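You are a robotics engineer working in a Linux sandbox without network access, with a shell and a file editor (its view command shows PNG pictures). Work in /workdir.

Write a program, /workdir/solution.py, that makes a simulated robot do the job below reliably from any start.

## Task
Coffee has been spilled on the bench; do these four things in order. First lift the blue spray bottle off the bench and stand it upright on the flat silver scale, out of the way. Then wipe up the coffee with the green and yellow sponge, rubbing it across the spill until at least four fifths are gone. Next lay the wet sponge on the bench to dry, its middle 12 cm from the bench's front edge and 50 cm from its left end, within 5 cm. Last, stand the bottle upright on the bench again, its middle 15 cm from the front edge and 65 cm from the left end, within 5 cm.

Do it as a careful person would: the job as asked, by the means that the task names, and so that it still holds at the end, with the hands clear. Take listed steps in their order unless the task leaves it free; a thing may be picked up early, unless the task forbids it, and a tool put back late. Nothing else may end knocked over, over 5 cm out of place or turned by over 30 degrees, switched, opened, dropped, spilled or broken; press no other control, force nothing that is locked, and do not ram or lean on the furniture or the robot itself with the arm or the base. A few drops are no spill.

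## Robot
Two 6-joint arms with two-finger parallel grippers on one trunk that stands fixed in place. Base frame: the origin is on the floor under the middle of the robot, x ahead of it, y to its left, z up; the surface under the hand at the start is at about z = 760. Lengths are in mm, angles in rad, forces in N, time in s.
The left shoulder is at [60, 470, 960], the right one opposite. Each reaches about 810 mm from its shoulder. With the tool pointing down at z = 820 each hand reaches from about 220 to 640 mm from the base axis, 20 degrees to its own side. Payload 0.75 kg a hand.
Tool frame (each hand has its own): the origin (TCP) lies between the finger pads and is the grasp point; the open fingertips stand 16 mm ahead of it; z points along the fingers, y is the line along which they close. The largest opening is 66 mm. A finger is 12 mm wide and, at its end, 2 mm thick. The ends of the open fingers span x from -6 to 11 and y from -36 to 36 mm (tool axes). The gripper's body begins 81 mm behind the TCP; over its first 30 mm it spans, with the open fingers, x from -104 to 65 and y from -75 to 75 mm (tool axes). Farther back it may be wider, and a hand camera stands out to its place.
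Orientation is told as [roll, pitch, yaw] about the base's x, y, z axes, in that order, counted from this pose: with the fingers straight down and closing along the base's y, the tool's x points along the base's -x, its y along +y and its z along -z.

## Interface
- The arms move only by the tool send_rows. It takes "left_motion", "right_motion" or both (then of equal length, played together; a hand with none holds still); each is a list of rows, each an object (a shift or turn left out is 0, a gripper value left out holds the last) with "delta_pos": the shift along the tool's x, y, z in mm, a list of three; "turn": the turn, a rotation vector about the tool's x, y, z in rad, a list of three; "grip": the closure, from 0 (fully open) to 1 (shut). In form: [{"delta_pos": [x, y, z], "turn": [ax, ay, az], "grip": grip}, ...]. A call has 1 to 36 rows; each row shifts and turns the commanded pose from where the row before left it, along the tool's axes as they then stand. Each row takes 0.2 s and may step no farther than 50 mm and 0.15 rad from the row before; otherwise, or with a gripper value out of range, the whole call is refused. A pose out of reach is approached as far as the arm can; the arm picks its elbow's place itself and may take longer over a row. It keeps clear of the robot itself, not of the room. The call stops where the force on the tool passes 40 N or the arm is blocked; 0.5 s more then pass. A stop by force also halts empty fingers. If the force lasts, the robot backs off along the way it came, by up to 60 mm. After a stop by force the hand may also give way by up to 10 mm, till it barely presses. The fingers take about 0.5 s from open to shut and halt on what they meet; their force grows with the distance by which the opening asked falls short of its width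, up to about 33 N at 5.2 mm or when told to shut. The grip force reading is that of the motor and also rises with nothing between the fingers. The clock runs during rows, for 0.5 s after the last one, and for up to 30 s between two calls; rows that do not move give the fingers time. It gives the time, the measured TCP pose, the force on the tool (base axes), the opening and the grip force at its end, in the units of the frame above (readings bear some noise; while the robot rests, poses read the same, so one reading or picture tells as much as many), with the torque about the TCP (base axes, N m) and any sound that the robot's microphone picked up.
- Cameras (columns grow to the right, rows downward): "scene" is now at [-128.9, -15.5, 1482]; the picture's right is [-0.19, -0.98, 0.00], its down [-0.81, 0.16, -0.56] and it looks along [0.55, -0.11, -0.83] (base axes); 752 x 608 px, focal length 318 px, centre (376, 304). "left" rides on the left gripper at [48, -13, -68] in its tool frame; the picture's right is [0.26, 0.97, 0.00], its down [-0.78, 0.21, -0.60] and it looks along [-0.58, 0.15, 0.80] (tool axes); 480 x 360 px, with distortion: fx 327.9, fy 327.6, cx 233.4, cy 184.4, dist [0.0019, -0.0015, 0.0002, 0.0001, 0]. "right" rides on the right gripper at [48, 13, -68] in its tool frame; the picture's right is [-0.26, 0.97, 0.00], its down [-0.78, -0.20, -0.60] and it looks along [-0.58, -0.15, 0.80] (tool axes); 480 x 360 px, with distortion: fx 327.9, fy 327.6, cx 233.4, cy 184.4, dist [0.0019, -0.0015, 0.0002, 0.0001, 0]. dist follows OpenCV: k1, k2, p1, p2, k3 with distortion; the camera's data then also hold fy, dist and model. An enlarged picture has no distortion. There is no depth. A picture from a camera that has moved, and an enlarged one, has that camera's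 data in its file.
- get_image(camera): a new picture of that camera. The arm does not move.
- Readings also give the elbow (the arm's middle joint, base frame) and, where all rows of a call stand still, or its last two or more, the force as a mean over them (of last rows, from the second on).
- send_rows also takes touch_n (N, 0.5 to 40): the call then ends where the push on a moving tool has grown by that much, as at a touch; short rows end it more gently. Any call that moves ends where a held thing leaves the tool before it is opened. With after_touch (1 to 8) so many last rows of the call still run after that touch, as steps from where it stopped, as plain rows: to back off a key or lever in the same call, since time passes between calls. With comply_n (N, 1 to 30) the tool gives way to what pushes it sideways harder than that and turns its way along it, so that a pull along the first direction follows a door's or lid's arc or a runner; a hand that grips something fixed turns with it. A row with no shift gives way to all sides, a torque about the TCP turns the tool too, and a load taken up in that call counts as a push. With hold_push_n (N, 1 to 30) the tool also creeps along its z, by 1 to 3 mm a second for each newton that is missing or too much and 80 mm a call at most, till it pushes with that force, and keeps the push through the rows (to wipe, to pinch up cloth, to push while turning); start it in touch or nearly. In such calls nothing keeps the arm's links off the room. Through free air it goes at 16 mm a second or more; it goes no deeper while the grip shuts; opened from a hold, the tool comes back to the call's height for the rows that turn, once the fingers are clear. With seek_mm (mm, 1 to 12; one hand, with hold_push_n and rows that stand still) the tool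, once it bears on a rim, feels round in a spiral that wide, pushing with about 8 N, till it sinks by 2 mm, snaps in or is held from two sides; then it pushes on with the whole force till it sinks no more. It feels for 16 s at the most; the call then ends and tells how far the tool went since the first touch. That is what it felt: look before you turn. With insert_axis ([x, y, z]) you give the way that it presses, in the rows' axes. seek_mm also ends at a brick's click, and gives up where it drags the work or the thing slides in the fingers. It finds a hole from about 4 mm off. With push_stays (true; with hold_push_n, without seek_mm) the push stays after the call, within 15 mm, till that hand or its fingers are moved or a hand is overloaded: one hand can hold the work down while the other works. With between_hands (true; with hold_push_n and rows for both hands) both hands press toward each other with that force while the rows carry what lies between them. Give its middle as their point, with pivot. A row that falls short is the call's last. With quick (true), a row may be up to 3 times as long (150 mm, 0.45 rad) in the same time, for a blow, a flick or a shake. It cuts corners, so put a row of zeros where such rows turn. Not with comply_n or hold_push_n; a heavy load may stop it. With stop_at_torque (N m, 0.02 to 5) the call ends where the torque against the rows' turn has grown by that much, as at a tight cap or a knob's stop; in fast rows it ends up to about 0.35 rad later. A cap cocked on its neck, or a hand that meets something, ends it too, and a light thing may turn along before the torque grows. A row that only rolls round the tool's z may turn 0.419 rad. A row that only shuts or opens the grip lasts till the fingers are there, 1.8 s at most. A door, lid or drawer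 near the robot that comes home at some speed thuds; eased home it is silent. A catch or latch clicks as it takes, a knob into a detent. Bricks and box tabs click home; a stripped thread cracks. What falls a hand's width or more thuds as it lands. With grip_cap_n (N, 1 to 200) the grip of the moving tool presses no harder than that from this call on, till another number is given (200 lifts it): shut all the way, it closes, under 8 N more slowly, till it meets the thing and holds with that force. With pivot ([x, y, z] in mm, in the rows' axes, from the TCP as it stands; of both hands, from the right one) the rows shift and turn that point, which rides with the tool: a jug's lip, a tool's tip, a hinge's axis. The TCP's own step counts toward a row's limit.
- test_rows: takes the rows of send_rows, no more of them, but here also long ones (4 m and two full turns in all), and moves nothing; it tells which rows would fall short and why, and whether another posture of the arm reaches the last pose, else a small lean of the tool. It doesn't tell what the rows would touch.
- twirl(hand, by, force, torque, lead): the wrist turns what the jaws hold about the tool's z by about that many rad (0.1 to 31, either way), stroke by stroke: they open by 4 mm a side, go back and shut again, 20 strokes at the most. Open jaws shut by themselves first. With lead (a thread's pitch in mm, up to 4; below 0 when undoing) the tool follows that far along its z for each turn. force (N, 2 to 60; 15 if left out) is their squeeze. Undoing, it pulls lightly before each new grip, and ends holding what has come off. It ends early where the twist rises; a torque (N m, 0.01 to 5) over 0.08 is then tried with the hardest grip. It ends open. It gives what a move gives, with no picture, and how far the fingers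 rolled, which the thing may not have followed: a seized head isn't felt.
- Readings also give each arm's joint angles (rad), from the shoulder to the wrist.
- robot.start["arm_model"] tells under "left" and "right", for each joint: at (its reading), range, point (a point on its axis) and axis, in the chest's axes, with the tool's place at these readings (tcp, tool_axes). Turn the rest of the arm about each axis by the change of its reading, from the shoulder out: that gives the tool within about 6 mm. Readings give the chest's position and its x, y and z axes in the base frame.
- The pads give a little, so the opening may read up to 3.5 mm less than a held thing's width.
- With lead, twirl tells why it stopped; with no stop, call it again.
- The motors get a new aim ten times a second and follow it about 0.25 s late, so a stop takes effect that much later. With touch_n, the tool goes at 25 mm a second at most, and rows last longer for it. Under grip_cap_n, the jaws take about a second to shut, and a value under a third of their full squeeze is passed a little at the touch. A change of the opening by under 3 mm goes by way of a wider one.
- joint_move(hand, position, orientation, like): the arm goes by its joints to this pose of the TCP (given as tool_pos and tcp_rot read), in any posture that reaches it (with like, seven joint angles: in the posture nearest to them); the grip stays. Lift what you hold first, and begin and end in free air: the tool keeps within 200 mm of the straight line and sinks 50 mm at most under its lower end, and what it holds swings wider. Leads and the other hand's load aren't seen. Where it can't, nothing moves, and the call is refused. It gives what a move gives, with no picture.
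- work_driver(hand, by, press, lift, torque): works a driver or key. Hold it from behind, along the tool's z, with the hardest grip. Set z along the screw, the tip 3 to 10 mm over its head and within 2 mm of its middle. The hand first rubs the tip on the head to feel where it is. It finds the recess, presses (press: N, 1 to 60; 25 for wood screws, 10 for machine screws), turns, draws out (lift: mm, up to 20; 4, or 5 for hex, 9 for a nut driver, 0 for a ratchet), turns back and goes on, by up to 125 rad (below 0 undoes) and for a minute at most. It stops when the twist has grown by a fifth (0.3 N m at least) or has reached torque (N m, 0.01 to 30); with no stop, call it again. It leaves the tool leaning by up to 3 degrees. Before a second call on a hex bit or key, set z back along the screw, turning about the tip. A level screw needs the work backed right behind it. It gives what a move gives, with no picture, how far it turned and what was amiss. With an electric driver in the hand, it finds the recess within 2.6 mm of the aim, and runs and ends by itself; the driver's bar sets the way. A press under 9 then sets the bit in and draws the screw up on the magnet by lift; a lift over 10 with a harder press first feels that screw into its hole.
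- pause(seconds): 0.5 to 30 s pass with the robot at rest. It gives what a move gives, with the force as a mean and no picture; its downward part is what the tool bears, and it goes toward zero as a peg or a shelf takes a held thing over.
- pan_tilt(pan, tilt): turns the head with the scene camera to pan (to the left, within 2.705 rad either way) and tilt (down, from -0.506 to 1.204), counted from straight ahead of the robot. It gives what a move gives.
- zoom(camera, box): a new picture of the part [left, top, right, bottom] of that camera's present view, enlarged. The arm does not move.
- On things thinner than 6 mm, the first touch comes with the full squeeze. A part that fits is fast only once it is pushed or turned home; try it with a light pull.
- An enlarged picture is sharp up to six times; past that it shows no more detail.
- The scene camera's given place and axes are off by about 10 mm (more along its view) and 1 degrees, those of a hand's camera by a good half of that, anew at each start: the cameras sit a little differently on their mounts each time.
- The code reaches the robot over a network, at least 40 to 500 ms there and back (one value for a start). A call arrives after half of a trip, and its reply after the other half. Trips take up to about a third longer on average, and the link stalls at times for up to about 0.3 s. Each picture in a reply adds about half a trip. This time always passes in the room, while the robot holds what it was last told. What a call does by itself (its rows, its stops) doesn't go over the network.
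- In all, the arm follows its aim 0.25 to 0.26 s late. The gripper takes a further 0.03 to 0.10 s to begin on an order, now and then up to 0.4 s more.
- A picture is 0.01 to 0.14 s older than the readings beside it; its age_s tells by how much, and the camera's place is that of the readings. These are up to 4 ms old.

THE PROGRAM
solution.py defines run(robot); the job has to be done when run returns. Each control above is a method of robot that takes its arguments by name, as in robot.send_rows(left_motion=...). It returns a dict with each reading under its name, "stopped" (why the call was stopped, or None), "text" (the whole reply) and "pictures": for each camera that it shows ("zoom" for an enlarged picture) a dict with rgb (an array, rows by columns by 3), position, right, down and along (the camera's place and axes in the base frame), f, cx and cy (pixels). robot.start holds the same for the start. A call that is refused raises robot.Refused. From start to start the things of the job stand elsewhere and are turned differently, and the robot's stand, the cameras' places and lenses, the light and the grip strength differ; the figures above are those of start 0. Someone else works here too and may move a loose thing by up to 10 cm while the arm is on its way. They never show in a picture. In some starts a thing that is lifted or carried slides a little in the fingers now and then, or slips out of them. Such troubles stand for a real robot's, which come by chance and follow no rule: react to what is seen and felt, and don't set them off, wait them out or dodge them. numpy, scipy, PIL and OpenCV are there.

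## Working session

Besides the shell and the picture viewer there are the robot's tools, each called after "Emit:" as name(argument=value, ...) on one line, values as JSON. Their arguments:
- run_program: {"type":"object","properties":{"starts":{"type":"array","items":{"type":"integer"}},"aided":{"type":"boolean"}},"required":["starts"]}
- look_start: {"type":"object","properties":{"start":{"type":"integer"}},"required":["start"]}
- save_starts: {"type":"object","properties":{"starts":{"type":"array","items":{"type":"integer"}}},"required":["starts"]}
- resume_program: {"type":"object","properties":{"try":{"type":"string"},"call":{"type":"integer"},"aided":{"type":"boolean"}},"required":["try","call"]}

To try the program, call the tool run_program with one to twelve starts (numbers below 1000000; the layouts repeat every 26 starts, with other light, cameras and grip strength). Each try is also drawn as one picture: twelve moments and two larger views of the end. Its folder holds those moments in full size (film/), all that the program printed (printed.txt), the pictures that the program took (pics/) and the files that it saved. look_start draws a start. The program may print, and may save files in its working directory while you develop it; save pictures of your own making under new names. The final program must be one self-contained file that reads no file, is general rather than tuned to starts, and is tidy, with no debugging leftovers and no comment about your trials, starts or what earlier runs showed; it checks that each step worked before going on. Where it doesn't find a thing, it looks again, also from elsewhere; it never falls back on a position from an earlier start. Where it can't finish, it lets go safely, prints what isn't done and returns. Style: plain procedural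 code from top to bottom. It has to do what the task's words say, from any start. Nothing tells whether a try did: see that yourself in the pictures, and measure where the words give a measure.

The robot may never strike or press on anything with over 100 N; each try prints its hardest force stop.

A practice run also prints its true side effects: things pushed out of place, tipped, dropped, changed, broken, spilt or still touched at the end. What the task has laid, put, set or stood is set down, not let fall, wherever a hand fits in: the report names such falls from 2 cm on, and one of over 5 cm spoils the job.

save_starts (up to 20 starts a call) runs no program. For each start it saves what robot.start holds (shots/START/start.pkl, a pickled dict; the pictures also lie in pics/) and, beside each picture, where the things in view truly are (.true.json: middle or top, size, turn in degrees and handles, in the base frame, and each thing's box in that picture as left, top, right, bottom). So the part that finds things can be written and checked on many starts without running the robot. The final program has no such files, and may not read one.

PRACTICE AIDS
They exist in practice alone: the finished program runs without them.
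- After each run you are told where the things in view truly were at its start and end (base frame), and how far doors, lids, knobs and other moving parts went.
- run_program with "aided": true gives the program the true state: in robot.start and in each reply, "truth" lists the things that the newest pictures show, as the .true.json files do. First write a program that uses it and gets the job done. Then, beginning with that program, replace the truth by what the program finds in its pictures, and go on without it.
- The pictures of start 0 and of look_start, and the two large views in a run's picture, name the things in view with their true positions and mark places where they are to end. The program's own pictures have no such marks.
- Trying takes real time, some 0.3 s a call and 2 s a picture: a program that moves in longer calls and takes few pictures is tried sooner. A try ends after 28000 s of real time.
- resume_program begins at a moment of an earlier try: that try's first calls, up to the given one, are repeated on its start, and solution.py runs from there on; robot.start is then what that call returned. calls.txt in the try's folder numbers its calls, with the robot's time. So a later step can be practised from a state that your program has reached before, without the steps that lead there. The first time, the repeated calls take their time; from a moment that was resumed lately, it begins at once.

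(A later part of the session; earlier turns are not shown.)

```bash
cd /workdir && ls && wc -l src/*.py && cat src/a_head.py src/b_vision.py
```

```text
build.sh
ed.py
exp
g.pkl
lg.sh
lib0.py
mock.py
mont.py
pics
plot.py
pnp.py
runs
sheet.py
shots
solution.py
src
start0
t1.py
t10.py
t11.py
t12.py
t13.py
t14.py
t15.py
t16.py
t17.py
t18.py
t19.py
t2.py
t20.py
t21.py
t22.py
t23.py
t24.py
t25.py
t26.py
t27.py
t28.py
t29.py
t3.py
t30.py
t31.py
t32.py
t33.py
t4.py
t5.py
t6.py
t7.py
t8.py
t9.py
tab.py
tl.sh
vis0.py
x.sh
   55 src/a_head.py
  356 src/b_vision.py
  203 src/c_motion.py
  188 src/d_look.py
  387 src/e_task.py
   79 src/z_debug.py
 1268 total
"""Stand a spray bottle on the scale, wipe up a coffee spill, then put sponge and bottle in their places.

Lengths are in mm, angles in rad, all in the base frame unless a name says otherwise.
A pose is a position and a rotation matrix.
"""
import itertools

import cv2
import numpy as np
from scipy.ndimage import map_coordinates
from scipy.optimize import minimize
from scipy.spatial.transform import Rotation

# The task: places as (from the bench's front edge, from its left end).
SPONGE_PLACE = (120.0, 500.0)
BOTTLE_PLACE = (150.0, 650.0)
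SPONGE_STOPOVER = (190.0, 440.0)

# The things.
BENCH_Z = 760.0
SCALE_TOP_Z = BENCH_Z + 18.0
SCALE_HALF = np.array([110.0, 85.0])
SCALE_MARKS = np.array([[-85.0, 0.0], [-85.0, -55.0]])
PAN_BEHIND_MIDDLE = 18.0
SPONGE_HALF = np.array([47.0, 32.3])
SPONGE_HEIGHT = 32.0

# Where the TCP holds the bottle and where the fingertips hold the sponge, in the things' own frames.
BOTTLE_GRIP = np.array([2.0, 0.0, 211.0])
SPONGE_GRIP = np.array([0.0, 0.0, 11.0])
CARRY_HEIGHT = 42.0
SPONGE_LIFT = 24.0

# The robot.
UP = np.array([0.0, 0.0, 1.0])
TOOL_DOWN = np.diag([-1.0, 1.0, -1.0])
SHOULDER = {"left": np.array([60.0, 470.0, 960.0]), "right": np.array([60.0, -470.0, 960.0])}
PARK = {"left": np.array([310.0, 450.0, 1070.0]), "right": np.array([310.0, -500.0, 1070.0])}
TRAVEL_Z = 1050.0
UPPER_ARM, FOREARM, WRIST_TO_TCP = 306.0, 300.0, 200.0
JOINT_LAG = np.array([2.0, 18.0, 0.0, 7.0, 3.0, 3.0, 2.0]) / 1000
WRIST_BEND = 5
FINGERTIPS = np.array([2.0, 0.0, 16.0])
# Outline of one open finger in the tool frame, as the hand camera sees it.
FINGER_OUTLINE = np.array([[14.2, 45.3, -14], [7.2, 34.6, 16], [7.0, 33.3, 16], [-2.8, 33.3, 16], [-12.0, 35.4, -14]])

# Corners of one open finger and of the whole gripper in the tool frame, with a margin.
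FINGER_HULL = np.array([[x, y, 16] for x in (-3.5, 8) for y in (33, 35.5)] + [[x, y, -45] for x in (-23, 23) for y in (36, 58)])
GRIPPER_HULL = np.array([[x, side * y, z] for side in (1, -1) for x, y, z in (
    (20, 25, 25), (-20, 25, 25), (80, 40, -55), (70, 85, -110), (-110, 85, -90), (55, 55, -250), (-55, 55, -250))], float)

readings = {}
known = {}


# ---------------------------------------------------------------- geometry

def about_z(angle):
    return Rotation.from_euler("z", angle).as_matrix()


def heading_of(vector):
    return float(np.arctan2(vector[1], vector[0]))


def wrap(angle):
    return (angle + np.pi) % (2 * np.pi) - np.pi


def camera_axes(pic):
    return np.array([pic["right"], pic["down"], pic["along"]]).T


def to_pixels(pic, in_camera):
    depth = np.maximum(in_camera[..., 2:], 5.0)
    return (pic["cx"], pic["cy"]) + pic["f"] * in_camera[..., :2] / depth


def project(pic, points):
    return to_pixels(pic, (np.asarray(points, float) - pic["position"]) @ camera_axes(pic))


def grid(x_range, y_range, step, z):
    """Points of a level plane; rows run along x, columns along y."""
    x, y = np.meshgrid(np.arange(*x_range, step), np.arange(*y_range, step), indexing="ij")
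    return np.dstack([x, y, np.full(x.shape, z)])


def sample(pic, image, points):
    """Values of an image of this picture where the points (rows by columns by 3) show."""
    pixels = project(pic, points).astype(np.float32)
    return cv2.remap(image, pixels[..., 0], pixels[..., 1], cv2.INTER_LINEAR)


# ---------------------------------------------------------------- colours and shapes

def ramp(value, zero, one):
    return np.clip((value - zero) / (one - zero), 0, 1)


def colour_maps(pic):
    """How strongly each pixel has each colour of interest, from 0 to 1."""
    if "colours" not in pic:
        smooth = cv2.GaussianBlur(pic["rgb"].astype(np.float32) / 255, (0, 0), 0.7)
        hue, sat, val = cv2.split(cv2.cvtColor(smooth, cv2.COLOR_RGB2HSV))
        lit = ramp(val, 0.04, 0.09)
        blue = ramp(hue, 195, 205) * ramp(hue, 255, 240) * ramp(sat, 0.35, 0.65) * lit
        green = ramp(hue, 70, 95) * ramp(hue, 185, 170) * ramp(sat, 0.11, 0.22) * lit
        pic["colours"] = {
            "orange": ramp(hue, 8, 16) * ramp(hue, 48, 42) * ramp(sat, 0.55, 0.8) * ramp(val, 0.08, 0.16),
            "yellow": ramp(hue, 24, 34) * ramp(hue, 95, 70) * ramp(sat, 0.4, 0.6) * lit,
            "brown": ramp(hue, 2, 10) * ramp(hue, 50, 42) * ramp(sat, 0.45, 0.7) * lit,
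            "green": green,
            "blue": blue,
            "blue or green": np.minimum(blue + green, 1),
            "saturation": sat,
            "log": np.log(smooth.mean(axis=2) + 0.03),
        }
    return pic["colours"]


def oval(half_x, half_y, z, power=1.0):
    angle = np.linspace(0, 2 * np.pi, 20, endpoint=False)
    unit = np.c_[np.cos(angle), np.sin(angle)]
    return np.c_[np.sign(unit) * abs(unit) ** power * (half_x, half_y), np.full(len(angle), z)]


def slab(outline_xz, half_y):
    return np.array([[x, y, z] for x, z in outline_xz for y in (-half_y, half_y)], float)


def rounded_block(half, radius, z_low, z_high):
    angle = np.radians(np.arange(7.5, 360, 15))
    unit = np.c_[np.cos(angle), np.sin(angle)]
    outline = np.sign(unit) * (half - radius) + unit * radius
    return np.array([[x, y, z] for x, y in outline for z in (z_low, z_high)])


# Each thing is a set of convex parts with their share of two colours. Its origin is the middle of
# its underside and z points up; x points along the bottle's nozzle and along the sponge's length.
BOTTLE = {
    "name": "bottle",
    "carried at": BOTTLE_GRIP[2] + CARRY_HEIGHT,
    "most lean": np.radians(76),
    "colours": ("orange", "blue or green"),
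    "weights": (1.0, 0.5),
    "yaws": np.radians(np.arange(0, 360, 30)),
    "parts": [
        ((0, 1), np.r_[oval(41, 26, 4, 0.8), oval(41, 26, 15, 0.8)]),
        ((0, 0.85), np.r_[oval(41, 26, 15, 0.8), oval(41, 26, 57, 0.8)]),
        ((0, 0), np.r_[oval(41, 27, 15, 0.8)[12:19], oval(41, 27, 57, 0.8)[12:19]]),
        ((0, 0.95), np.r_[oval(41, 26, 57, 0.8), oval(41, 26, 86, 0.8)]),
        ((0, 1), np.r_[oval(41, 26, 86, 0.8), oval(27, 19, 115), oval(12, 12, 142)]),
        ((0, 1), np.r_[oval(12.5, 12.5, 142), oval(12.5, 12.5, 164)]),
        ((1, 0), np.r_[oval(16, 16, 164), oval(16, 16, 181.5)]),
        ((1, 0), np.r_[oval(10, 10, 181.5), oval(10, 10, 196)]),
        ((0, 0), slab([(-38, 194), (0, 194), (45, 203), (45, 224), (-27, 225)], 11.6)),
        ((0, 0), slab([(-41, 183.5), (-35, 183.5), (-18, 194), (-27, 225)], 11.6)),
        ((1, 0), slab([(45, 206), (58, 206), (58, 221), (45, 221)], 7.5)),
        ((1, 0), slab([(32, 203), (38, 203), (46.7, 176.5), (40.7, 176.5)], 6.4)),
        ((1, 0), slab([(39.6, 156), (43.8, 156), (46.7, 176.5), (40.7, 176.5)], 6.4)),
    ],
}
SPONGE = {
    "name": "sponge",
    "carried at": 40.0,
    "most lean": np.radians(40),
    "colours": ("green", "yellow"),
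    "weights": (1.0, 0.5),
    "yaws": np.radians(np.arange(0, 180, 30)),
    "parts": [
        ((0, 1), rounded_block(SPONGE_HALF, 8, 0, 25)),
        ((1, 0), rounded_block(SPONGE_HALF - 0.5, 8, 25, SPONGE_HEIGHT - 0.5)),
    ],
}
# The sponge standing on a long edge, with its yellow side toward y.
SPONGE_ON_EDGE = {
    **SPONGE,
    "yaws": BOTTLE["yaws"],
    "parts": [(colour, points[:, (0, 2, 1)] * (1, -1, 1) + (0, SPONGE_HEIGHT / 2, SPONGE_HALF[1]))
              for colour, points in SPONGE["parts"]],
}
# How far off a first guess at a pose may be: shifts along x, y and z, tilts about x and y, and yaw.
STANDING = (40, 40, 0, 0, 0, 1.0)
GRIPPED = (30, 30, 0, 0, 0, 0.03)
HANGING = (8, 8, 18, 0.1, 0.1, 0.1)
FROM_AFAR = (30, 30, 4, 0.05, 0.05, 0.1)
FROM_NEAR = (15, 15, 4, 0.04, 0.04, 0.05)
NUDGED = (15, 15, 4, 0.04, 0.04, 0.1)
PINCHED = (20, 20, 4, 0, 0, 0.1)
CLINGING = (15, 15, 25, 0.3, 0.3, 0.15)


# ---------------------------------------------------------------- fitting a shape to a picture

def outlines(pic, thing, pos, rot):
    """The parts' outlines in the picture with their colours, farthest first."""
    axes = camera_axes(pic)
    parts = [(colour, (points @ rot.T + pos - pic["position"]) @ axes) for colour, points in thing["parts"]]
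    parts.sort(key=lambda part: -np.linalg.norm(part[1], axis=1).min())
    return [(colour, cv2.convexHull(to_pixels(pic, points).astype(np.float32))[:, 0]) for colour, points in parts]


def cut_window(pic, thing, pos, rot, size):
    """The colour maps around the thing, scaled so that it spans about `size` pixels."""
    corners = np.vstack([outline for _, outline in outlines(pic, thing, pos, rot)])
    limit = np.array(pic["rgb"].shape[1::-1])
    low, high = np.clip(corners.min(axis=0), 0, limit), np.clip(corners.max(axis=0), 0, limit)
    span = max((high - low).max(), 20.0)
    low = np.clip(low - 0.35 * span, 0, limit - 8).astype(int)
    high = np.clip(high + 0.35 * span, low + 8, limit).astype(int)
    shape = np.maximum((high - low) * size / span, 4).astype(int)
    maps = colour_maps(pic)
    layers = [maps[name] for name in thing["colours"]] + [pic.get("unhidden", np.ones_like(maps["log"]))]
    cut = cv2.resize(np.dstack(layers)[low[1]:high[1], low[0]:high[0]], tuple(shape), interpolation=cv2.INTER_AREA)
    return {"low": low, "scale": shape / (high - low), "seen": cut[..., :2], "unhidden": cut[..., 2:]}


def draw(pic, thing, pos, rot, window):
    """The colour maps that the thing would give in the window."""
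    rows, columns = window["seen"].shape[:2]
    canvas = np.zeros((3 * rows, 3 * columns, 3), np.uint8)
    for colour, outline in outlines(pic, thing, pos, rot):
        corners = (outline + 0.5 - window["low"]) * 3 * window["scale"] - 0.5
        cv2.fillConvexPoly(canvas, np.round(16 * corners).astype(np.int32), (255 * colour[0], 255 * colour[1], 0), 8, 4)
    return cv2.resize(canvas, (columns, rows), interpolation=cv2.INTER_AREA)[..., :2].astype(np.float32) / 255


def nudged(pos, rot, change, pivot):
    """The pose shifted by change[:3], turned about its z by change[5] and tilted about the pivot by change[3:5]."""
    tilt = Rotation.from_rotvec(np.r_[change[3:5], 0]).as_matrix()
    return pivot + tilt @ (pos + change[:3] - pivot), tilt @ rot @ about_z(change[5])


def refine(pic, thing, pos, rot, spread, sizes, rounds=8):
    """The pose near the given one that fits the picture best, found by Gauss-Newton steps in ever finer windows.

    `spread` tells how far off each number of nudged() is likely to be; 0 keeps that number as it is.
    """
    spread = np.array(spread, float)
    pivot = pic.get("pivot", pos)
    change = np.zeros(6)
    for size in sizes:
        window = cut_window(pic, thing, *nudged(pos, rot, change, pivot), size)
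        pixel = np.linalg.norm(pos - pic["position"]) / (pic["f"] * window["scale"][0])
        blur = max(1.0, 55 / size)
        weight = window["unhidden"] * np.float32(thing["weights"]) * np.float32(pixel * np.sqrt(1.4 * blur / size))
        steps = np.diag(np.repeat([0.7, 0.014], 3) * pixel)[spread > 0]

        def misfit(trial):
            drawn = draw(pic, thing, *nudged(pos, rot, trial, pivot), window)
            return np.r_[cv2.GaussianBlur((drawn - window["seen"]) * weight, (0, 0), blur).ravel(), trial / (spread + 1e-9)]

        error = misfit(change)
        for _ in range(rounds):
            slopes = np.array([misfit(change + step) - misfit(change - step) for step in steps]) / 2
            stride = -np.linalg.solve(slopes @ slopes.T, slopes @ error) @ steps
            trials = [(misfit(change + share * stride), share) for share in (2.0, 1.0, 0.4)]
            better, share = min(trials, key=lambda trial: trial[0] @ trial[0])
            if better @ better > 0.9999 * (error @ error):
                break
            change, error = change + share * stride, better
    return nudged(pos, rot, change, pivot)


def agreement(pic, thing, pos, rot):
    """For each of the thing's two colours, the share of its expected area that shows that colour."""
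    window = cut_window(pic, thing, pos, rot, 100)
    drawn = draw(pic, thing, pos, rot, window) * window["unhidden"]
    return np.minimum(drawn, window["seen"]).sum(axis=(0, 1)) / (drawn.sum(axis=(0, 1)) + 10)


def fit_standing(pic, thing, pos):
    """Pose of a thing that stands level at the height of pos, somewhere near it, at any yaw."""
    fits = [refine(pic, thing, pos, about_z(yaw), STANDING, (36,), 5) for yaw in thing["yaws"]]
    fits.sort(key=lambda fit: -agreement(pic, thing, *fit) @ thing["weights"])
    fits = [refine(pic, thing, *fit, STANDING, (110,)) for fit in fits[:3]]
    return max(fits, key=lambda fit: agreement(pic, thing, *fit) @ thing["weights"])


def peaks(score, points, count, apart):
    """The places of the highest scores, some way apart."""
    score, found = score.copy(), []
    while len(found) < count and score.max() > 0.1:
        found.append(points[np.unravel_index(score.argmax(), score.shape)])
        score[np.linalg.norm(points - found[-1], axis=2) < apart] = 0
    return found


def bottle_candidates(pic):
    """Places where something blue stands up under something orange."""
    maps = colour_maps(pic)
    points = grid((200, 640), (-480, 480), 5.0, BENCH_Z)
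    blue = np.mean([sample(pic, maps["blue"], points + z * UP) for z in range(90, 151, 10)], axis=0)
    orange = cv2.blur(cv2.dilate(sample(pic, maps["orange"], points + 178 * UP), np.ones((5, 5))), (7, 7))
    return peaks(cv2.blur(blue, (5, 3)) * (0.2 + 0.8 * orange), points, 4, 60)


def sponge_candidates(pic):
    """Places of sponge-sized green or yellow patches, greener and nearer ones first."""
    maps = colour_maps(pic)
    points = grid((200, 660), (-480, 560), 5.0, BENCH_Z)
    colour = cv2.blur(sample(pic, maps["green"] + 0.5 * maps["yellow"], points + SPONGE_HEIGHT * UP), (13, 13))
    return peaks(colour * (1 - points[..., 0] / 900), points, 5, 70)


# ---------------------------------------------------------------- bench, scale, spill and fingers in a picture

def innermost_edge(pic, start, outward, length, width):
    """The first long, straight step from light to dark on the way outward from start, at bench height.

    Gives the middle of that line and its turn from square to `outward`, or None.
    """
    maps = colour_maps(pic)
    usable = cv2.erode(np.float32(maps["blue"] < 0.15), np.ones((5, 5)))
    points = grid((0, width), (-length / 2, length / 2), 2.0, 0.0)
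    turns = np.arange(-0.12, 0.121, 0.004)
    scores = []
    for turn in turns:
        sheared = points - points[..., 1:2] * (np.tan(turn), 0, 0)
        placed = sheared @ about_z(outward).T + start
        view, valid = sample(pic, maps["log"], placed), sample(pic, usable, placed) > 0.99
        scores.append((np.clip(view[:-3] - view[3:], -0.15, 0.15) * valid[:-3] * valid[3:]).mean(axis=1))
    scores = np.array(scores)
    best = cv2.GaussianBlur(scores, (3, 3), 0).max(axis=0)
    strong = np.flatnonzero(best > max(0.6 * best.max(), 0.045))
    if len(strong) == 0:
        return None
    row = strong[0] + best[strong[0]:strong[0] + 6].argmax()
    turn = turns[cv2.GaussianBlur(scores, (3, 3), 0)[:, row].argmax()]
    return start + about_z(outward) @ (points[row, 0, 0], 0, 0), turn


def bench_edges(pic):
    """A point of the bench's front edge, a point of its left end and the heading square to the front edge."""
    front = innermost_edge(pic, np.array([420.0, 50.0, BENCH_Z]), np.pi, 800, 300)
    if front is None:
        return None
    point, heading = front
    end = innermost_edge(pic, point + about_z(heading) @ (250, 250, 0), heading + np.pi / 2, 480, 650)
    return None if end is None else (point, end[0], heading)


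def scale_outline(pic, heading, around, radius):
    """Middle, yaw and clearness of the scale within `radius` of a place.

    It is a light, uncoloured rectangle with dark figures and a dark button near its front.
    """
    maps = colour_maps(pic)
    points = grid((-radius - 120, radius + 120), (-radius - 100, radius + 100), 2.5, 0.0)
    half_x, half_y = np.round(SCALE_HALF / 2.5).astype(int)
    best = (-1.0, None, None)
    for yaw in heading + np.radians(np.arange(-44, 45, 2)):
        placed = points @ about_z(yaw).T + around
        view = sample(pic, maps["log"], placed)
        along_x = np.roll(view, -1, 0) - np.roll(view, 1, 0)
        along_y = np.roll(view, -1, 1) - np.roll(view, 1, 1)
        sides = []
        for sign in (1, -1):
            across = cv2.dilate(cv2.blur(np.clip(sign * along_x, -0.1, 0.25), (2 * half_y - 11, 1)), np.ones((3, 1)))
            lengthwise = cv2.dilate(cv2.blur(np.clip(sign * along_y, -0.1, 0.25), (1, 2 * half_x - 11)), np.ones((1, 3)))
            sides += [np.roll(across, sign * half_x, 0), np.roll(lengthwise, sign * half_y, 1)]
        specks = cv2.morphologyEx(view, cv2.MORPH_BLACKHAT, np.ones((11, 11)))
        specks = ramp(cv2.blur(np.minimum(specks, 0.5), (7, 5)), 0.05, 0.25)
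        marks = np.minimum(*(np.roll(specks, np.round(-mark / 2.5).astype(int), (0, 1)) for mark in SCALE_MARKS))
        coloured = cv2.blur(sample(pic, maps["blue or green"], placed), (2 * half_y, 2 * half_x))
        score = cv2.GaussianBlur(np.mean(sides, axis=0) / 0.25 + 0.25 * marks - ramp(coloured, 0.25, 0.5), (0, 0), 0.8)
        score[(np.linalg.norm(points, axis=2) > radius) | (placed[..., 0] < 260) | (placed[..., 0] > 560)] = -1
        index = np.unravel_index(score.argmax(), score.shape)
        if score[index] > best[0]:
            best = (float(score[index]), placed[index], yaw)
    return best[1], best[2], best[0]


def brown_patches(pic, points):
    """Mask, on a grid of bench points, of the brown patches with their glints filled in."""
    brown = np.uint8(sample(pic, colour_maps(pic)["brown"], points) > 0.5)
    contours, _ = cv2.findContours(brown, cv2.RETR_EXTERNAL, cv2.CHAIN_APPROX_SIMPLE)
    return cv2.drawContours(brown, contours, -1, 1, cv2.FILLED)


def finger_score(pics, offsets, gap):
    """How well the fingers' outline lies on dark-to-light edges if the camera sits off by each offset."""
    share = np.linspace(0.1, 0.9, 14)[:, None]
    starts, ends = [], []
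    for side, (first, second) in itertools.product((1, -1), ((0, 1), (2, 3), (2, 3), (3, 4))):
        a, b = FINGER_OUTLINE[[first, second][::side]] * (1, side, 1)
        starts.append(a + (b - a) * share)
        ends.append(a + (b - a) * (share + 0.01))
    total = 0.0
    for pic in pics:
        here, ahead = (project(pic, np.vstack(points) - offsets[:, None]) for points in (starts, ends))
        along = (ahead - here) / np.linalg.norm(ahead - here, axis=-1, keepdims=True)
        inward = gap * along[..., ::-1] * (1, -1)
        outer, inner = (map_coordinates(pic["level"], np.moveaxis(at[..., ::-1], -1, 0), order=1, mode="nearest")
                        for at in (here - inward, here + inward))
        total = total + np.tanh((outer - inner) / 4).mean(axis=-1)
    return total / len(pics)


def mount_offset(pics):
    """How far a hand camera sits from its stated place, from pictures (in the tool frame) of the open fingers."""
    across = np.arange(-18, 18.1, 1.5)
    offsets = np.array(list(itertools.product(across, across, np.arange(-16, 17, 4.0)))) @ camera_axes(pics[0]).T
    first = offsets[finger_score(pics, offsets, 3.5).argmax()]
    for gap in (3.0, 1.5):
        first = minimize(lambda offset: -finger_score(pics, offset[None], gap)[0], first, method="Nelder-Mead",
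                         options={"initial_simplex": first + np.eye(4, 3, -1), "xatol": 0.03, "fatol": 1e-4}).x
    return first
```

```bash
cd /workdir && cat src/c_motion.py src/d_look.py
```

```text
# ---------------------------------------------------------------- moving

def tool_pose(hand):
    rot = Rotation.from_euler("xyz", readings[hand + "_tcp_rot"]).as_matrix() @ TOOL_DOWN
    return np.array(readings[hand + "_tool_pos"], float), rot


def attitude(heading, lean):
    """Tool rotation with the fingers leaning from straight down toward `heading` and closing across it."""
    return Rotation.from_euler("yz", [-lean, heading]).as_matrix() @ TOOL_DOWN


def outward(hand, pos):
    return heading_of(pos - SHOULDER[hand])


def wrist_from_shoulder(hand, pos, rot):
    return pos - WRIST_TO_TCP * rot[:, 2] - SHOULDER[hand]


def strain(hand, pos, rot):
    """How awkward the pose is for the arm; infinite out of reach.

    It grows as elbow or wrist straighten and as forearm or tool roll toward the ends of their ranges.
    """
    wrist = wrist_from_shoulder(hand, pos, rot)
    distance = np.linalg.norm(wrist)
    if not 170 < distance < UPPER_ARM + FOREARM - 8:
        return np.inf
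    slope = np.arcsin(wrist[2] / distance) - np.arccos((distance**2 + FOREARM**2 - UPPER_ARM**2) / (2 * distance * FOREARM))
    turn = attitude(heading_of(wrist), slope + np.pi / 2).T @ rot
    bend = np.arccos(np.clip(turn[2, 2], -1, 1))
    roll = max(abs(heading_of(turn[:, 2])), np.pi - abs(heading_of(turn[2])))
    excess = np.maximum([(distance - 480) / 80, (distance - 530) / 30, (0.4 - bend) / 0.2, (roll - 2.0) / 0.4], 0)
    return excess @ excess if bend < 2.1 else np.inf


def between(start, end, share):
    turn = Rotation.from_matrix(start[1].T @ end[1]).as_rotvec()
    return start[0] + share * (end[0] - start[0]), start[1] @ Rotation.from_rotvec(share * turn).as_matrix()


def way(start, end, count):
    """Evenly spaced poses on the straight way from one pose to another, the first left out."""
    return [between(start, end, share) for share in np.linspace(0, 1, count + 1)[1:]]


def forward(hand, joints):
    """The tool's pose at these joint angles, and how it shifts and turns with each joint."""
    model = known["arms"][hand]
    shift, rot = np.array(readings["chest position"]), np.transpose(readings["chest axes"])
    points, axes = [], []
    for point, axis, turn in zip(np.array(model["point"]), np.array(model["axis"]), joints - model["at"]):
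        points.append(shift + rot @ point)
        axes.append(rot @ axis)
        rot = rot @ Rotation.from_rotvec(axis * turn).as_matrix()
        shift = points[-1] - rot @ point
    pos = shift + rot @ model["tcp"]
    return pos, rot @ np.transpose(model["tool_axes"]), np.c_[np.cross(axes, pos - points), axes].T


def joints_for(hand, pose, joints):
    """The joint angles, near the given ones, that put the tool at the pose."""
    weight = np.repeat([1 / WRIST_TO_TCP, 1.0], 3)
    for _ in range(3):
        pos, rot, slopes = forward(hand, joints)
        error = np.r_[pose[0] - pos, Rotation.from_matrix(pose[1] @ rot.T).as_rotvec()] * weight
        slopes = slopes * weight[:, None]
        joints = joints + slopes.T @ np.linalg.solve(slopes @ slopes.T + 1e-3 * np.eye(6), error)
    return joints


def present_joints(hand):
    return joints_for(hand, tool_pose(hand), np.array(readings[hand + "_joint angles"]))


def line(start, end, step):
    """Poses from one to another, easing in and out, no farther apart than `step`."""
    angle = Rotation.from_matrix(start[1].T @ end[1]).magnitude()
    count = max(2, int(np.ceil(1.5 * max(np.linalg.norm(end[0] - start[0]) / step, angle / min(0.1, step / 150)))))
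    share = np.linspace(0, 1, count + 1)
    return [between(start, end, value) for value in share**2 * (3 - 2 * share)]


def rows_through(poses):
    return [{"delta_pos": (rot.T @ (next_pos - pos)).tolist(), "turn": Rotation.from_matrix(rot.T @ next_rot).as_rotvec().tolist()}
            for (pos, rot), (next_pos, next_rot) in zip(poses, poses[1:])]


def send(robot, hand, rows, **options):
    for first in range(0, len(rows), 36):
        readings.update(robot.send_rows(**{hand + "_motion": rows[first:first + 36]}, **options))
        if readings["stopped"]:
            known[hand + " lead"] = 0 * JOINT_LAG
            raise RuntimeError(f"the {hand} arm was stopped: {readings['stopped']}")


def follow(robot, hand, poses):
    """Takes the tool through the poses, the first of which is its present one.

    Friction holds each joint some way behind its aim, so the aim leads by that much in the joint's direction of travel.
    """
    path, lead, aims = [present_joints(hand)], known.get(hand + " lead", 0 * JOINT_LAG), []
    for pose in poses:
        path.append(joints_for(hand, pose, path[-1]))
        lead = np.clip(lead + 10 * (path[-1] - path[-2]), -JOINT_LAG, JOINT_LAG)
        ahead = forward(hand, path[-1])[2] @ lead
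        aims.append((pose[0] + ahead[:3], Rotation.from_rotvec(ahead[3:]).as_matrix() @ pose[1]))
    send(robot, hand, rows_through(aims))
    reached = present_joints(hand)
    dragged = (abs(lead) == JOINT_LAG) & ((np.sign(lead) * (reached - path)).max(axis=0) > 0.003)
    known[hand + " lead"] = np.where(dragged, lead, np.clip(path[-1] + lead - reached, -JOINT_LAG, JOINT_LAG))


def stretched(hand, pos, rot):
    return np.linalg.norm(wrist_from_shoulder(hand, pos, rot)) > 525


def move(robot, hand, pos, rot, step=30.0, within=np.inf):
    """Goes straight to the pose, and again till it is `within` that distance.

    On a stretched arm the joints' friction reads as a large force, so there it goes slowly, and after
    a stop by force it eases off upward and tries again, more slowly still.
    """
    stops = runs = 0
    while runs < 4:
        slow = stretched(hand, pos, rot) or stretched(hand, *tool_pose(hand))
        try:
            follow(robot, hand, line(tool_pose(hand), (pos, rot), min(step, 16.0 / (1 + 1.5 * stops)) if slow else step))
        except RuntimeError:
            stops += 1
            if stops == 3 or not slow or "force" not in readings["stopped"]:
                raise
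            here, turned = tool_pose(hand)
            send(robot, hand, rows_through(line((here, turned), (here + 8 * UP, turned), 3.0)))
            continue
        runs += 1
        if np.linalg.norm(tool_pose(hand)[0] - pos) < within:
            break
    here, turned = tool_pose(hand)
    if np.linalg.norm(here - pos) > within + 8 or Rotation.from_matrix(turned.T @ rot).magnitude() > 0.12:
        raise RuntimeError(f"the {hand} arm fell short of its aim")


def set_grip(robot, hand, closure, **options):
    send(robot, hand, [{"grip": closure}, {}], **options)
    return readings[hand + "_opening"]


def overhead(hand, pos, rot):
    """The place over pos at travelling height, drawn in toward the shoulder as far as the arm needs."""
    high = np.r_[pos[:2], max(pos[2], TRAVEL_Z)]
    inward = about_z(outward(hand, pos)) @ (-10, 0, 0)
    return min((high + count * inward for count in range(16)), key=lambda place: max(strain(hand, place, rot), 0.6))


def park(robot, hand):
    """Takes the empty hand up over everything and out to its own side; by its joints if the wrist has wound up."""
    pos, rot = tool_pose(hand)
    if np.linalg.norm(pos - PARK[hand]) < 30:
        return
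    if pos[2] < TRAVEL_Z - 15:
        move(robot, hand, overhead(hand, pos, rot), rot)
    heading = outward(hand, PARK[hand])
    try:
        move(robot, hand, PARK[hand], attitude(heading, 0.0))
        wound_up = readings[hand + "_joint angles"][WRIST_BEND] < 0
    except RuntimeError:
        wound_up = True
    if wound_up:
        move(robot, hand, tool_pose(hand)[0] + 40 * UP, tool_pose(hand)[1])
        readings.update(robot.joint_move(hand=hand, position=PARK[hand].tolist(), orientation=[0.0, 0.0, heading],
                                         like=known["arms"][hand]["at"]))


def travel(robot, hand, pos, rot):
    """Brings the parked hand to a pose from above."""
    if pos[2] < TRAVEL_Z - 40:
        move(robot, hand, overhead(hand, pos, rot), rot)
    move(robot, hand, pos, rot)


def lower_till_borne(robot, hand, depth):
    """Lowers the hand by short steps till it lags behind them because what it holds bears on something."""
    (x, y, _), rot = tool_pose(hand)
    lags = 0
    for _ in range(int(depth / 5)):
        height = tool_pose(hand)[0][2]
        move(robot, hand, np.array([x, y, height - 5]), rot)
        lags = lags + 1 if height - tool_pose(hand)[0][2] < 2.2 else 0
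        if lags == 5 or lags >= 2 and readings[hand + "_wrist_force"][2] > 7:
            return
    raise RuntimeError("nothing was felt under the hand")


def release(robot, hand):
    """Opens the fingers and draws them back along their length and upward."""
    set_grip(robot, hand, 0.0)
    pos, rot = tool_pose(hand)
    if pos[2] < TRAVEL_Z - 30:
        move(robot, hand, pos - rot @ (0, 0, 80 + 30 * rot[2, 2]) + 12 * UP, rot, 20.0)


# ---------------------------------------------------------------- looking

HEAD_POSES = ((0.15, 0.95), (0.5, 0.85), (-0.25, 0.9))


def scene_pictures(robot):
    """Whole pictures of the bench, one head pose after another for as long as they are asked for."""
    for pan, tilt in HEAD_POSES:
        if abs(np.subtract(readings["head pan, tilt"], (pan, tilt))).max() > 0.03:
            readings.update(robot.pan_tilt(pan=pan, tilt=tilt))
        known["scene"] = robot.get_image(camera="scene")["pictures"]["scene"]
        yield known["scene"]


def zoom_on(robot, point, radius):
    """An enlarged picture of what lies within `radius` of the point."""
    pic = known["scene"]
    half = pic["f"] * radius / ((point - pic["position"]) @ pic["along"])
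    limit = np.array(pic["rgb"].shape[1::-1])
    middle = np.clip(project(pic, point), half, limit - half)
    box = np.clip(np.r_[middle - half, middle + half], 0, np.r_[limit, limit])
    return robot.zoom(camera="scene", box=[int(value) for value in box])["pictures"]["zoom"]


def find_bench(robot):
    """The bench's front left corner and its axes: away from the front edge, and to the left."""
    for pic in scene_pictures(robot):
        edges = bench_edges(pic)
        if edges is not None:
            front, end, heading = edges
            axes = about_z(heading)
            return front + axes[:, 1] * ((end - front) @ axes[:, 1]), axes
    raise RuntimeError("the bench's edges were not found")


def bench_place(from_front, from_left):
    corner, axes = known["bench"]
    return corner + axes @ (from_front, -from_left, 0)


def find_scale(robot):
    """The pose of the middle of the scale's top; once it is known, only its surroundings are searched."""
    around, radius = (known["scale"][0], 120) if "scale" in known else (np.array([400.0, 0.0, SCALE_TOP_Z]), 450)
    for pic in scene_pictures(robot):
        middle, yaw, clearness = scale_outline(pic, heading_of(known["bench"][1][:, 0]), around, radius)
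        if clearness > 0.65:
            return middle, about_z(yaw)
    raise RuntimeError("the scale was not found")


def scale_has_moved(robot):
    """Whether the scale shows clearly in another place than the known one."""
    former, rot = known["scale"]
    middle, _, clearness = scale_outline(next(scene_pictures(robot)), heading_of(rot[:, 0]), former, 120)
    return clearness > 0.75 and np.linalg.norm(middle - former) > 30


def on_scale(pos, margin=0.0):
    middle, rot = known["scale"]
    return bool((abs((pos - middle) @ rot)[:2] < SCALE_HALF - margin).all())


def find_bottle(robot):
    """The pose of the standing bottle, as the scene camera has it."""
    for pic in scene_pictures(robot):
        for place in bottle_candidates(pic):
            close = zoom_on(robot, place + 120 * UP, 170)
            pos, rot = fit_standing(close, BOTTLE, place)
            if on_scale(pos - (20, 0, 0), 10):
                pos, rot = fit_standing(close, BOTTLE, np.r_[pos[0] - 15, pos[1], SCALE_TOP_Z])
            if (agreement(close, BOTTLE, pos, rot) > (0.6, 0.6)).all():
                return pos, rot
    raise RuntimeError("no standing bottle was found")


def sight(robot, hand, thing, pos, rot, spread):
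    """The pose of the thing in the hand, near the expected one, as the scene camera has it; None if it doesn't show."""
    tcp, tool = tool_pose(hand)
    close = zoom_on(robot, np.r_[pos[:2], (pos[2] + tcp[2]) / 2], 190)
    forearm = [end + corner for end in (tcp - WRIST_TO_TCP * tool[:, 2], readings[hand + "_elbow"])
               for corner in np.r_[np.eye(3), -np.eye(3)] * 70]
    free = free_view(close, (tcp + GRIPPER_HULL @ tool.T, forearm))
    close["unhidden"] = np.max([free] + [colour_maps(close)[name] for name in thing["colours"]], axis=0)
    close["pivot"] = np.r_[pos[:2], tcp[2]]
    fit = refine(close, thing, pos, rot, spread, (30, 60, 120))
    return fit if agreement(close, thing, *fit).max() > 0.55 else None


def find_sponge(robot):
    """The sponge's shape, flat or on edge, and its pose as the scene camera has it."""
    for pic in scene_pictures(robot):
        for place in sponge_candidates(pic):
            close = zoom_on(robot, place + 16 * UP, 130)
            for shape, least in ((SPONGE, (0.75, 0.4)), (SPONGE_ON_EDGE, (0.55, 0.55))):
                pose = fit_standing(close, shape, place)
                if (agreement(close, shape, *pose) > least).all():
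                    return shape, pose
    raise RuntimeError("the sponge was not found")


def find_spill(robot):
    """Bench points, 1 mm apart, of the largest brown patch."""
    for pic in scene_pictures(robot):
        front = bench_place(0, 600)
        points = grid((front[0], front[0] + 280), (-450, 450), 2.0, BENCH_Z)
        middle, rot = known["scale"]
        clear = (abs((points - middle) @ rot)[..., :2] > SCALE_HALF + 20).any(axis=2)
        count, labels, stats, _ = cv2.connectedComponentsWithStats(brown_patches(pic, points) * clear)
        if count > 1 and stats[1:, cv2.CC_STAT_AREA].max() > 150:
            close, points = look_at_patch(robot, points[labels == 1 + stats[1:, cv2.CC_STAT_AREA].argmax()])
            return points[brown_patches(close, points) > 0]
    raise RuntimeError("the spill was not found")


def look_at_patch(robot, patch):
    """An enlarged picture of a patch of the bench, and a grid of points that covers the patch and its surroundings."""
    low, high = patch.min(axis=0) - 15, patch.max(axis=0) + 15
    close = zoom_on(robot, patch.mean(axis=0), np.linalg.norm(high - low) / 2 + 30)
    return close, grid((low[0], high[0]), (low[1], high[1]), 1.0, BENCH_Z)


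def coffee_left(robot, spill):
    """The points of the spill that don't yet look like the bare bench around it."""
    close, points = look_at_patch(robot, spill)
    rim = np.concatenate([points[0], points[-1], points[:, 0], points[:, -1]])
    maps = colour_maps(close)
    tint, light = (sample(close, maps[name], spill[None])[0] - np.median(sample(close, maps[name], rim[None]))
                   for name in ("saturation", "log"))
    return spill[(tint > 0.17) | (light < -0.7)]


def free_view(pic, bodies):
    """1 where none of the convex bodies covers the picture."""
    mask = np.ones(pic["rgb"].shape[:2], np.float32)
    for corners in bodies:
        cv2.fillConvexPoly(mask, cv2.convexHull(project(pic, corners).astype(np.int32)), 0)
    return cv2.erode(mask, np.ones((5, 5)))


def hand_picture(robot, hand):
    """A picture past the open fingers, with the camera's place put right by where they show in it."""
    pic = robot.get_image(camera=hand)["pictures"][hand]
    pos, rot = tool_pose(hand)
    in_tool = {name: pic[name] @ rot for name in ("right", "down", "along")}
    level = cv2.GaussianBlur(np.sqrt(pic["rgb"].max(axis=2).astype(np.float32)), (0, 0), 1)
    views = known.setdefault(hand + " views", [])
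    if len(views) < 4:
        views.append({**pic, **in_tool, "position": (pic["position"] - pos) @ rot, "level": level})
        known[hand + " mount"] = mount_offset(views)
    pic["position"] = pic["position"] + rot @ known[hand + " mount"]
    pic["unhidden"] = free_view(pic, [pos + FINGER_HULL * (1, side, 1) @ rot.T for side in (1, -1)])
    pic["pivot"] = pos
    return pic


def measure(robot, hand, thing, pos, rot, spread):
    """The thing's pose near the expected one, seen from the hand, in terms of that arm's readings.

    The hand is tilted a little from its reading, so the thing seems tilted; its place is put right for that.
    """
    pic = hand_picture(robot, hand)
    tcp = pic["pivot"]
    seeming, across = tcp + tilt_of(rot) @ (pos - tcp), tool_pose(hand)[1][:, 1]
    fits = [refine(pic, thing, seeming + shift * across, rot, spread, (22, 60, 130)) for shift in (0, spread[0], -spread[0])]
    found, rot = max(fits, key=lambda fit: agreement(pic, thing, *fit) @ thing["weights"] - np.linalg.norm(fit[0] - seeming) / 400)
    shown = agreement(pic, thing, found, rot) @ thing["weights"]
    found = tcp + tilt_of(rot).T @ (found - tcp)
    if shown < 0.65 or rot[2, 2] < np.cos(0.2) or np.linalg.norm(found - pos) > 50:
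        raise RuntimeError(f"the {thing['name']} is not where it was seen")
    return found, rot


def sponge_clings(robot, hand, pos, rot):
    """Whether the sponge that lay at this pose has come up with an open fingertip."""
    pic = hand_picture(robot, hand)
    pic["pivot"] = pos + SPONGE_HEIGHT / 2 * UP
    pos, rot = refine(pic, SPONGE, pos, rot, CLINGING, (22, 60, 130))
    tcp, tool = tool_pose(hand)
    lowest = min((tcp + tool @ (FINGERTIPS + (0, side * SPONGE_HALF[1], 0)) - pos) @ rot[:, 2] for side in (1, -1))
    return agreement(pic, SPONGE, pos, rot)[0] > 0.7 and lowest < SPONGE_HEIGHT + 6


def tilt_of(rot):
    """The least rotation that takes the vertical to this rotation's z axis."""
    axis = np.cross(UP, rot[:, 2])
    return Rotation.from_rotvec(axis / np.sinc(np.arccos(np.clip(rot[2, 2], -1, 1)) / np.pi)).as_matrix()
```

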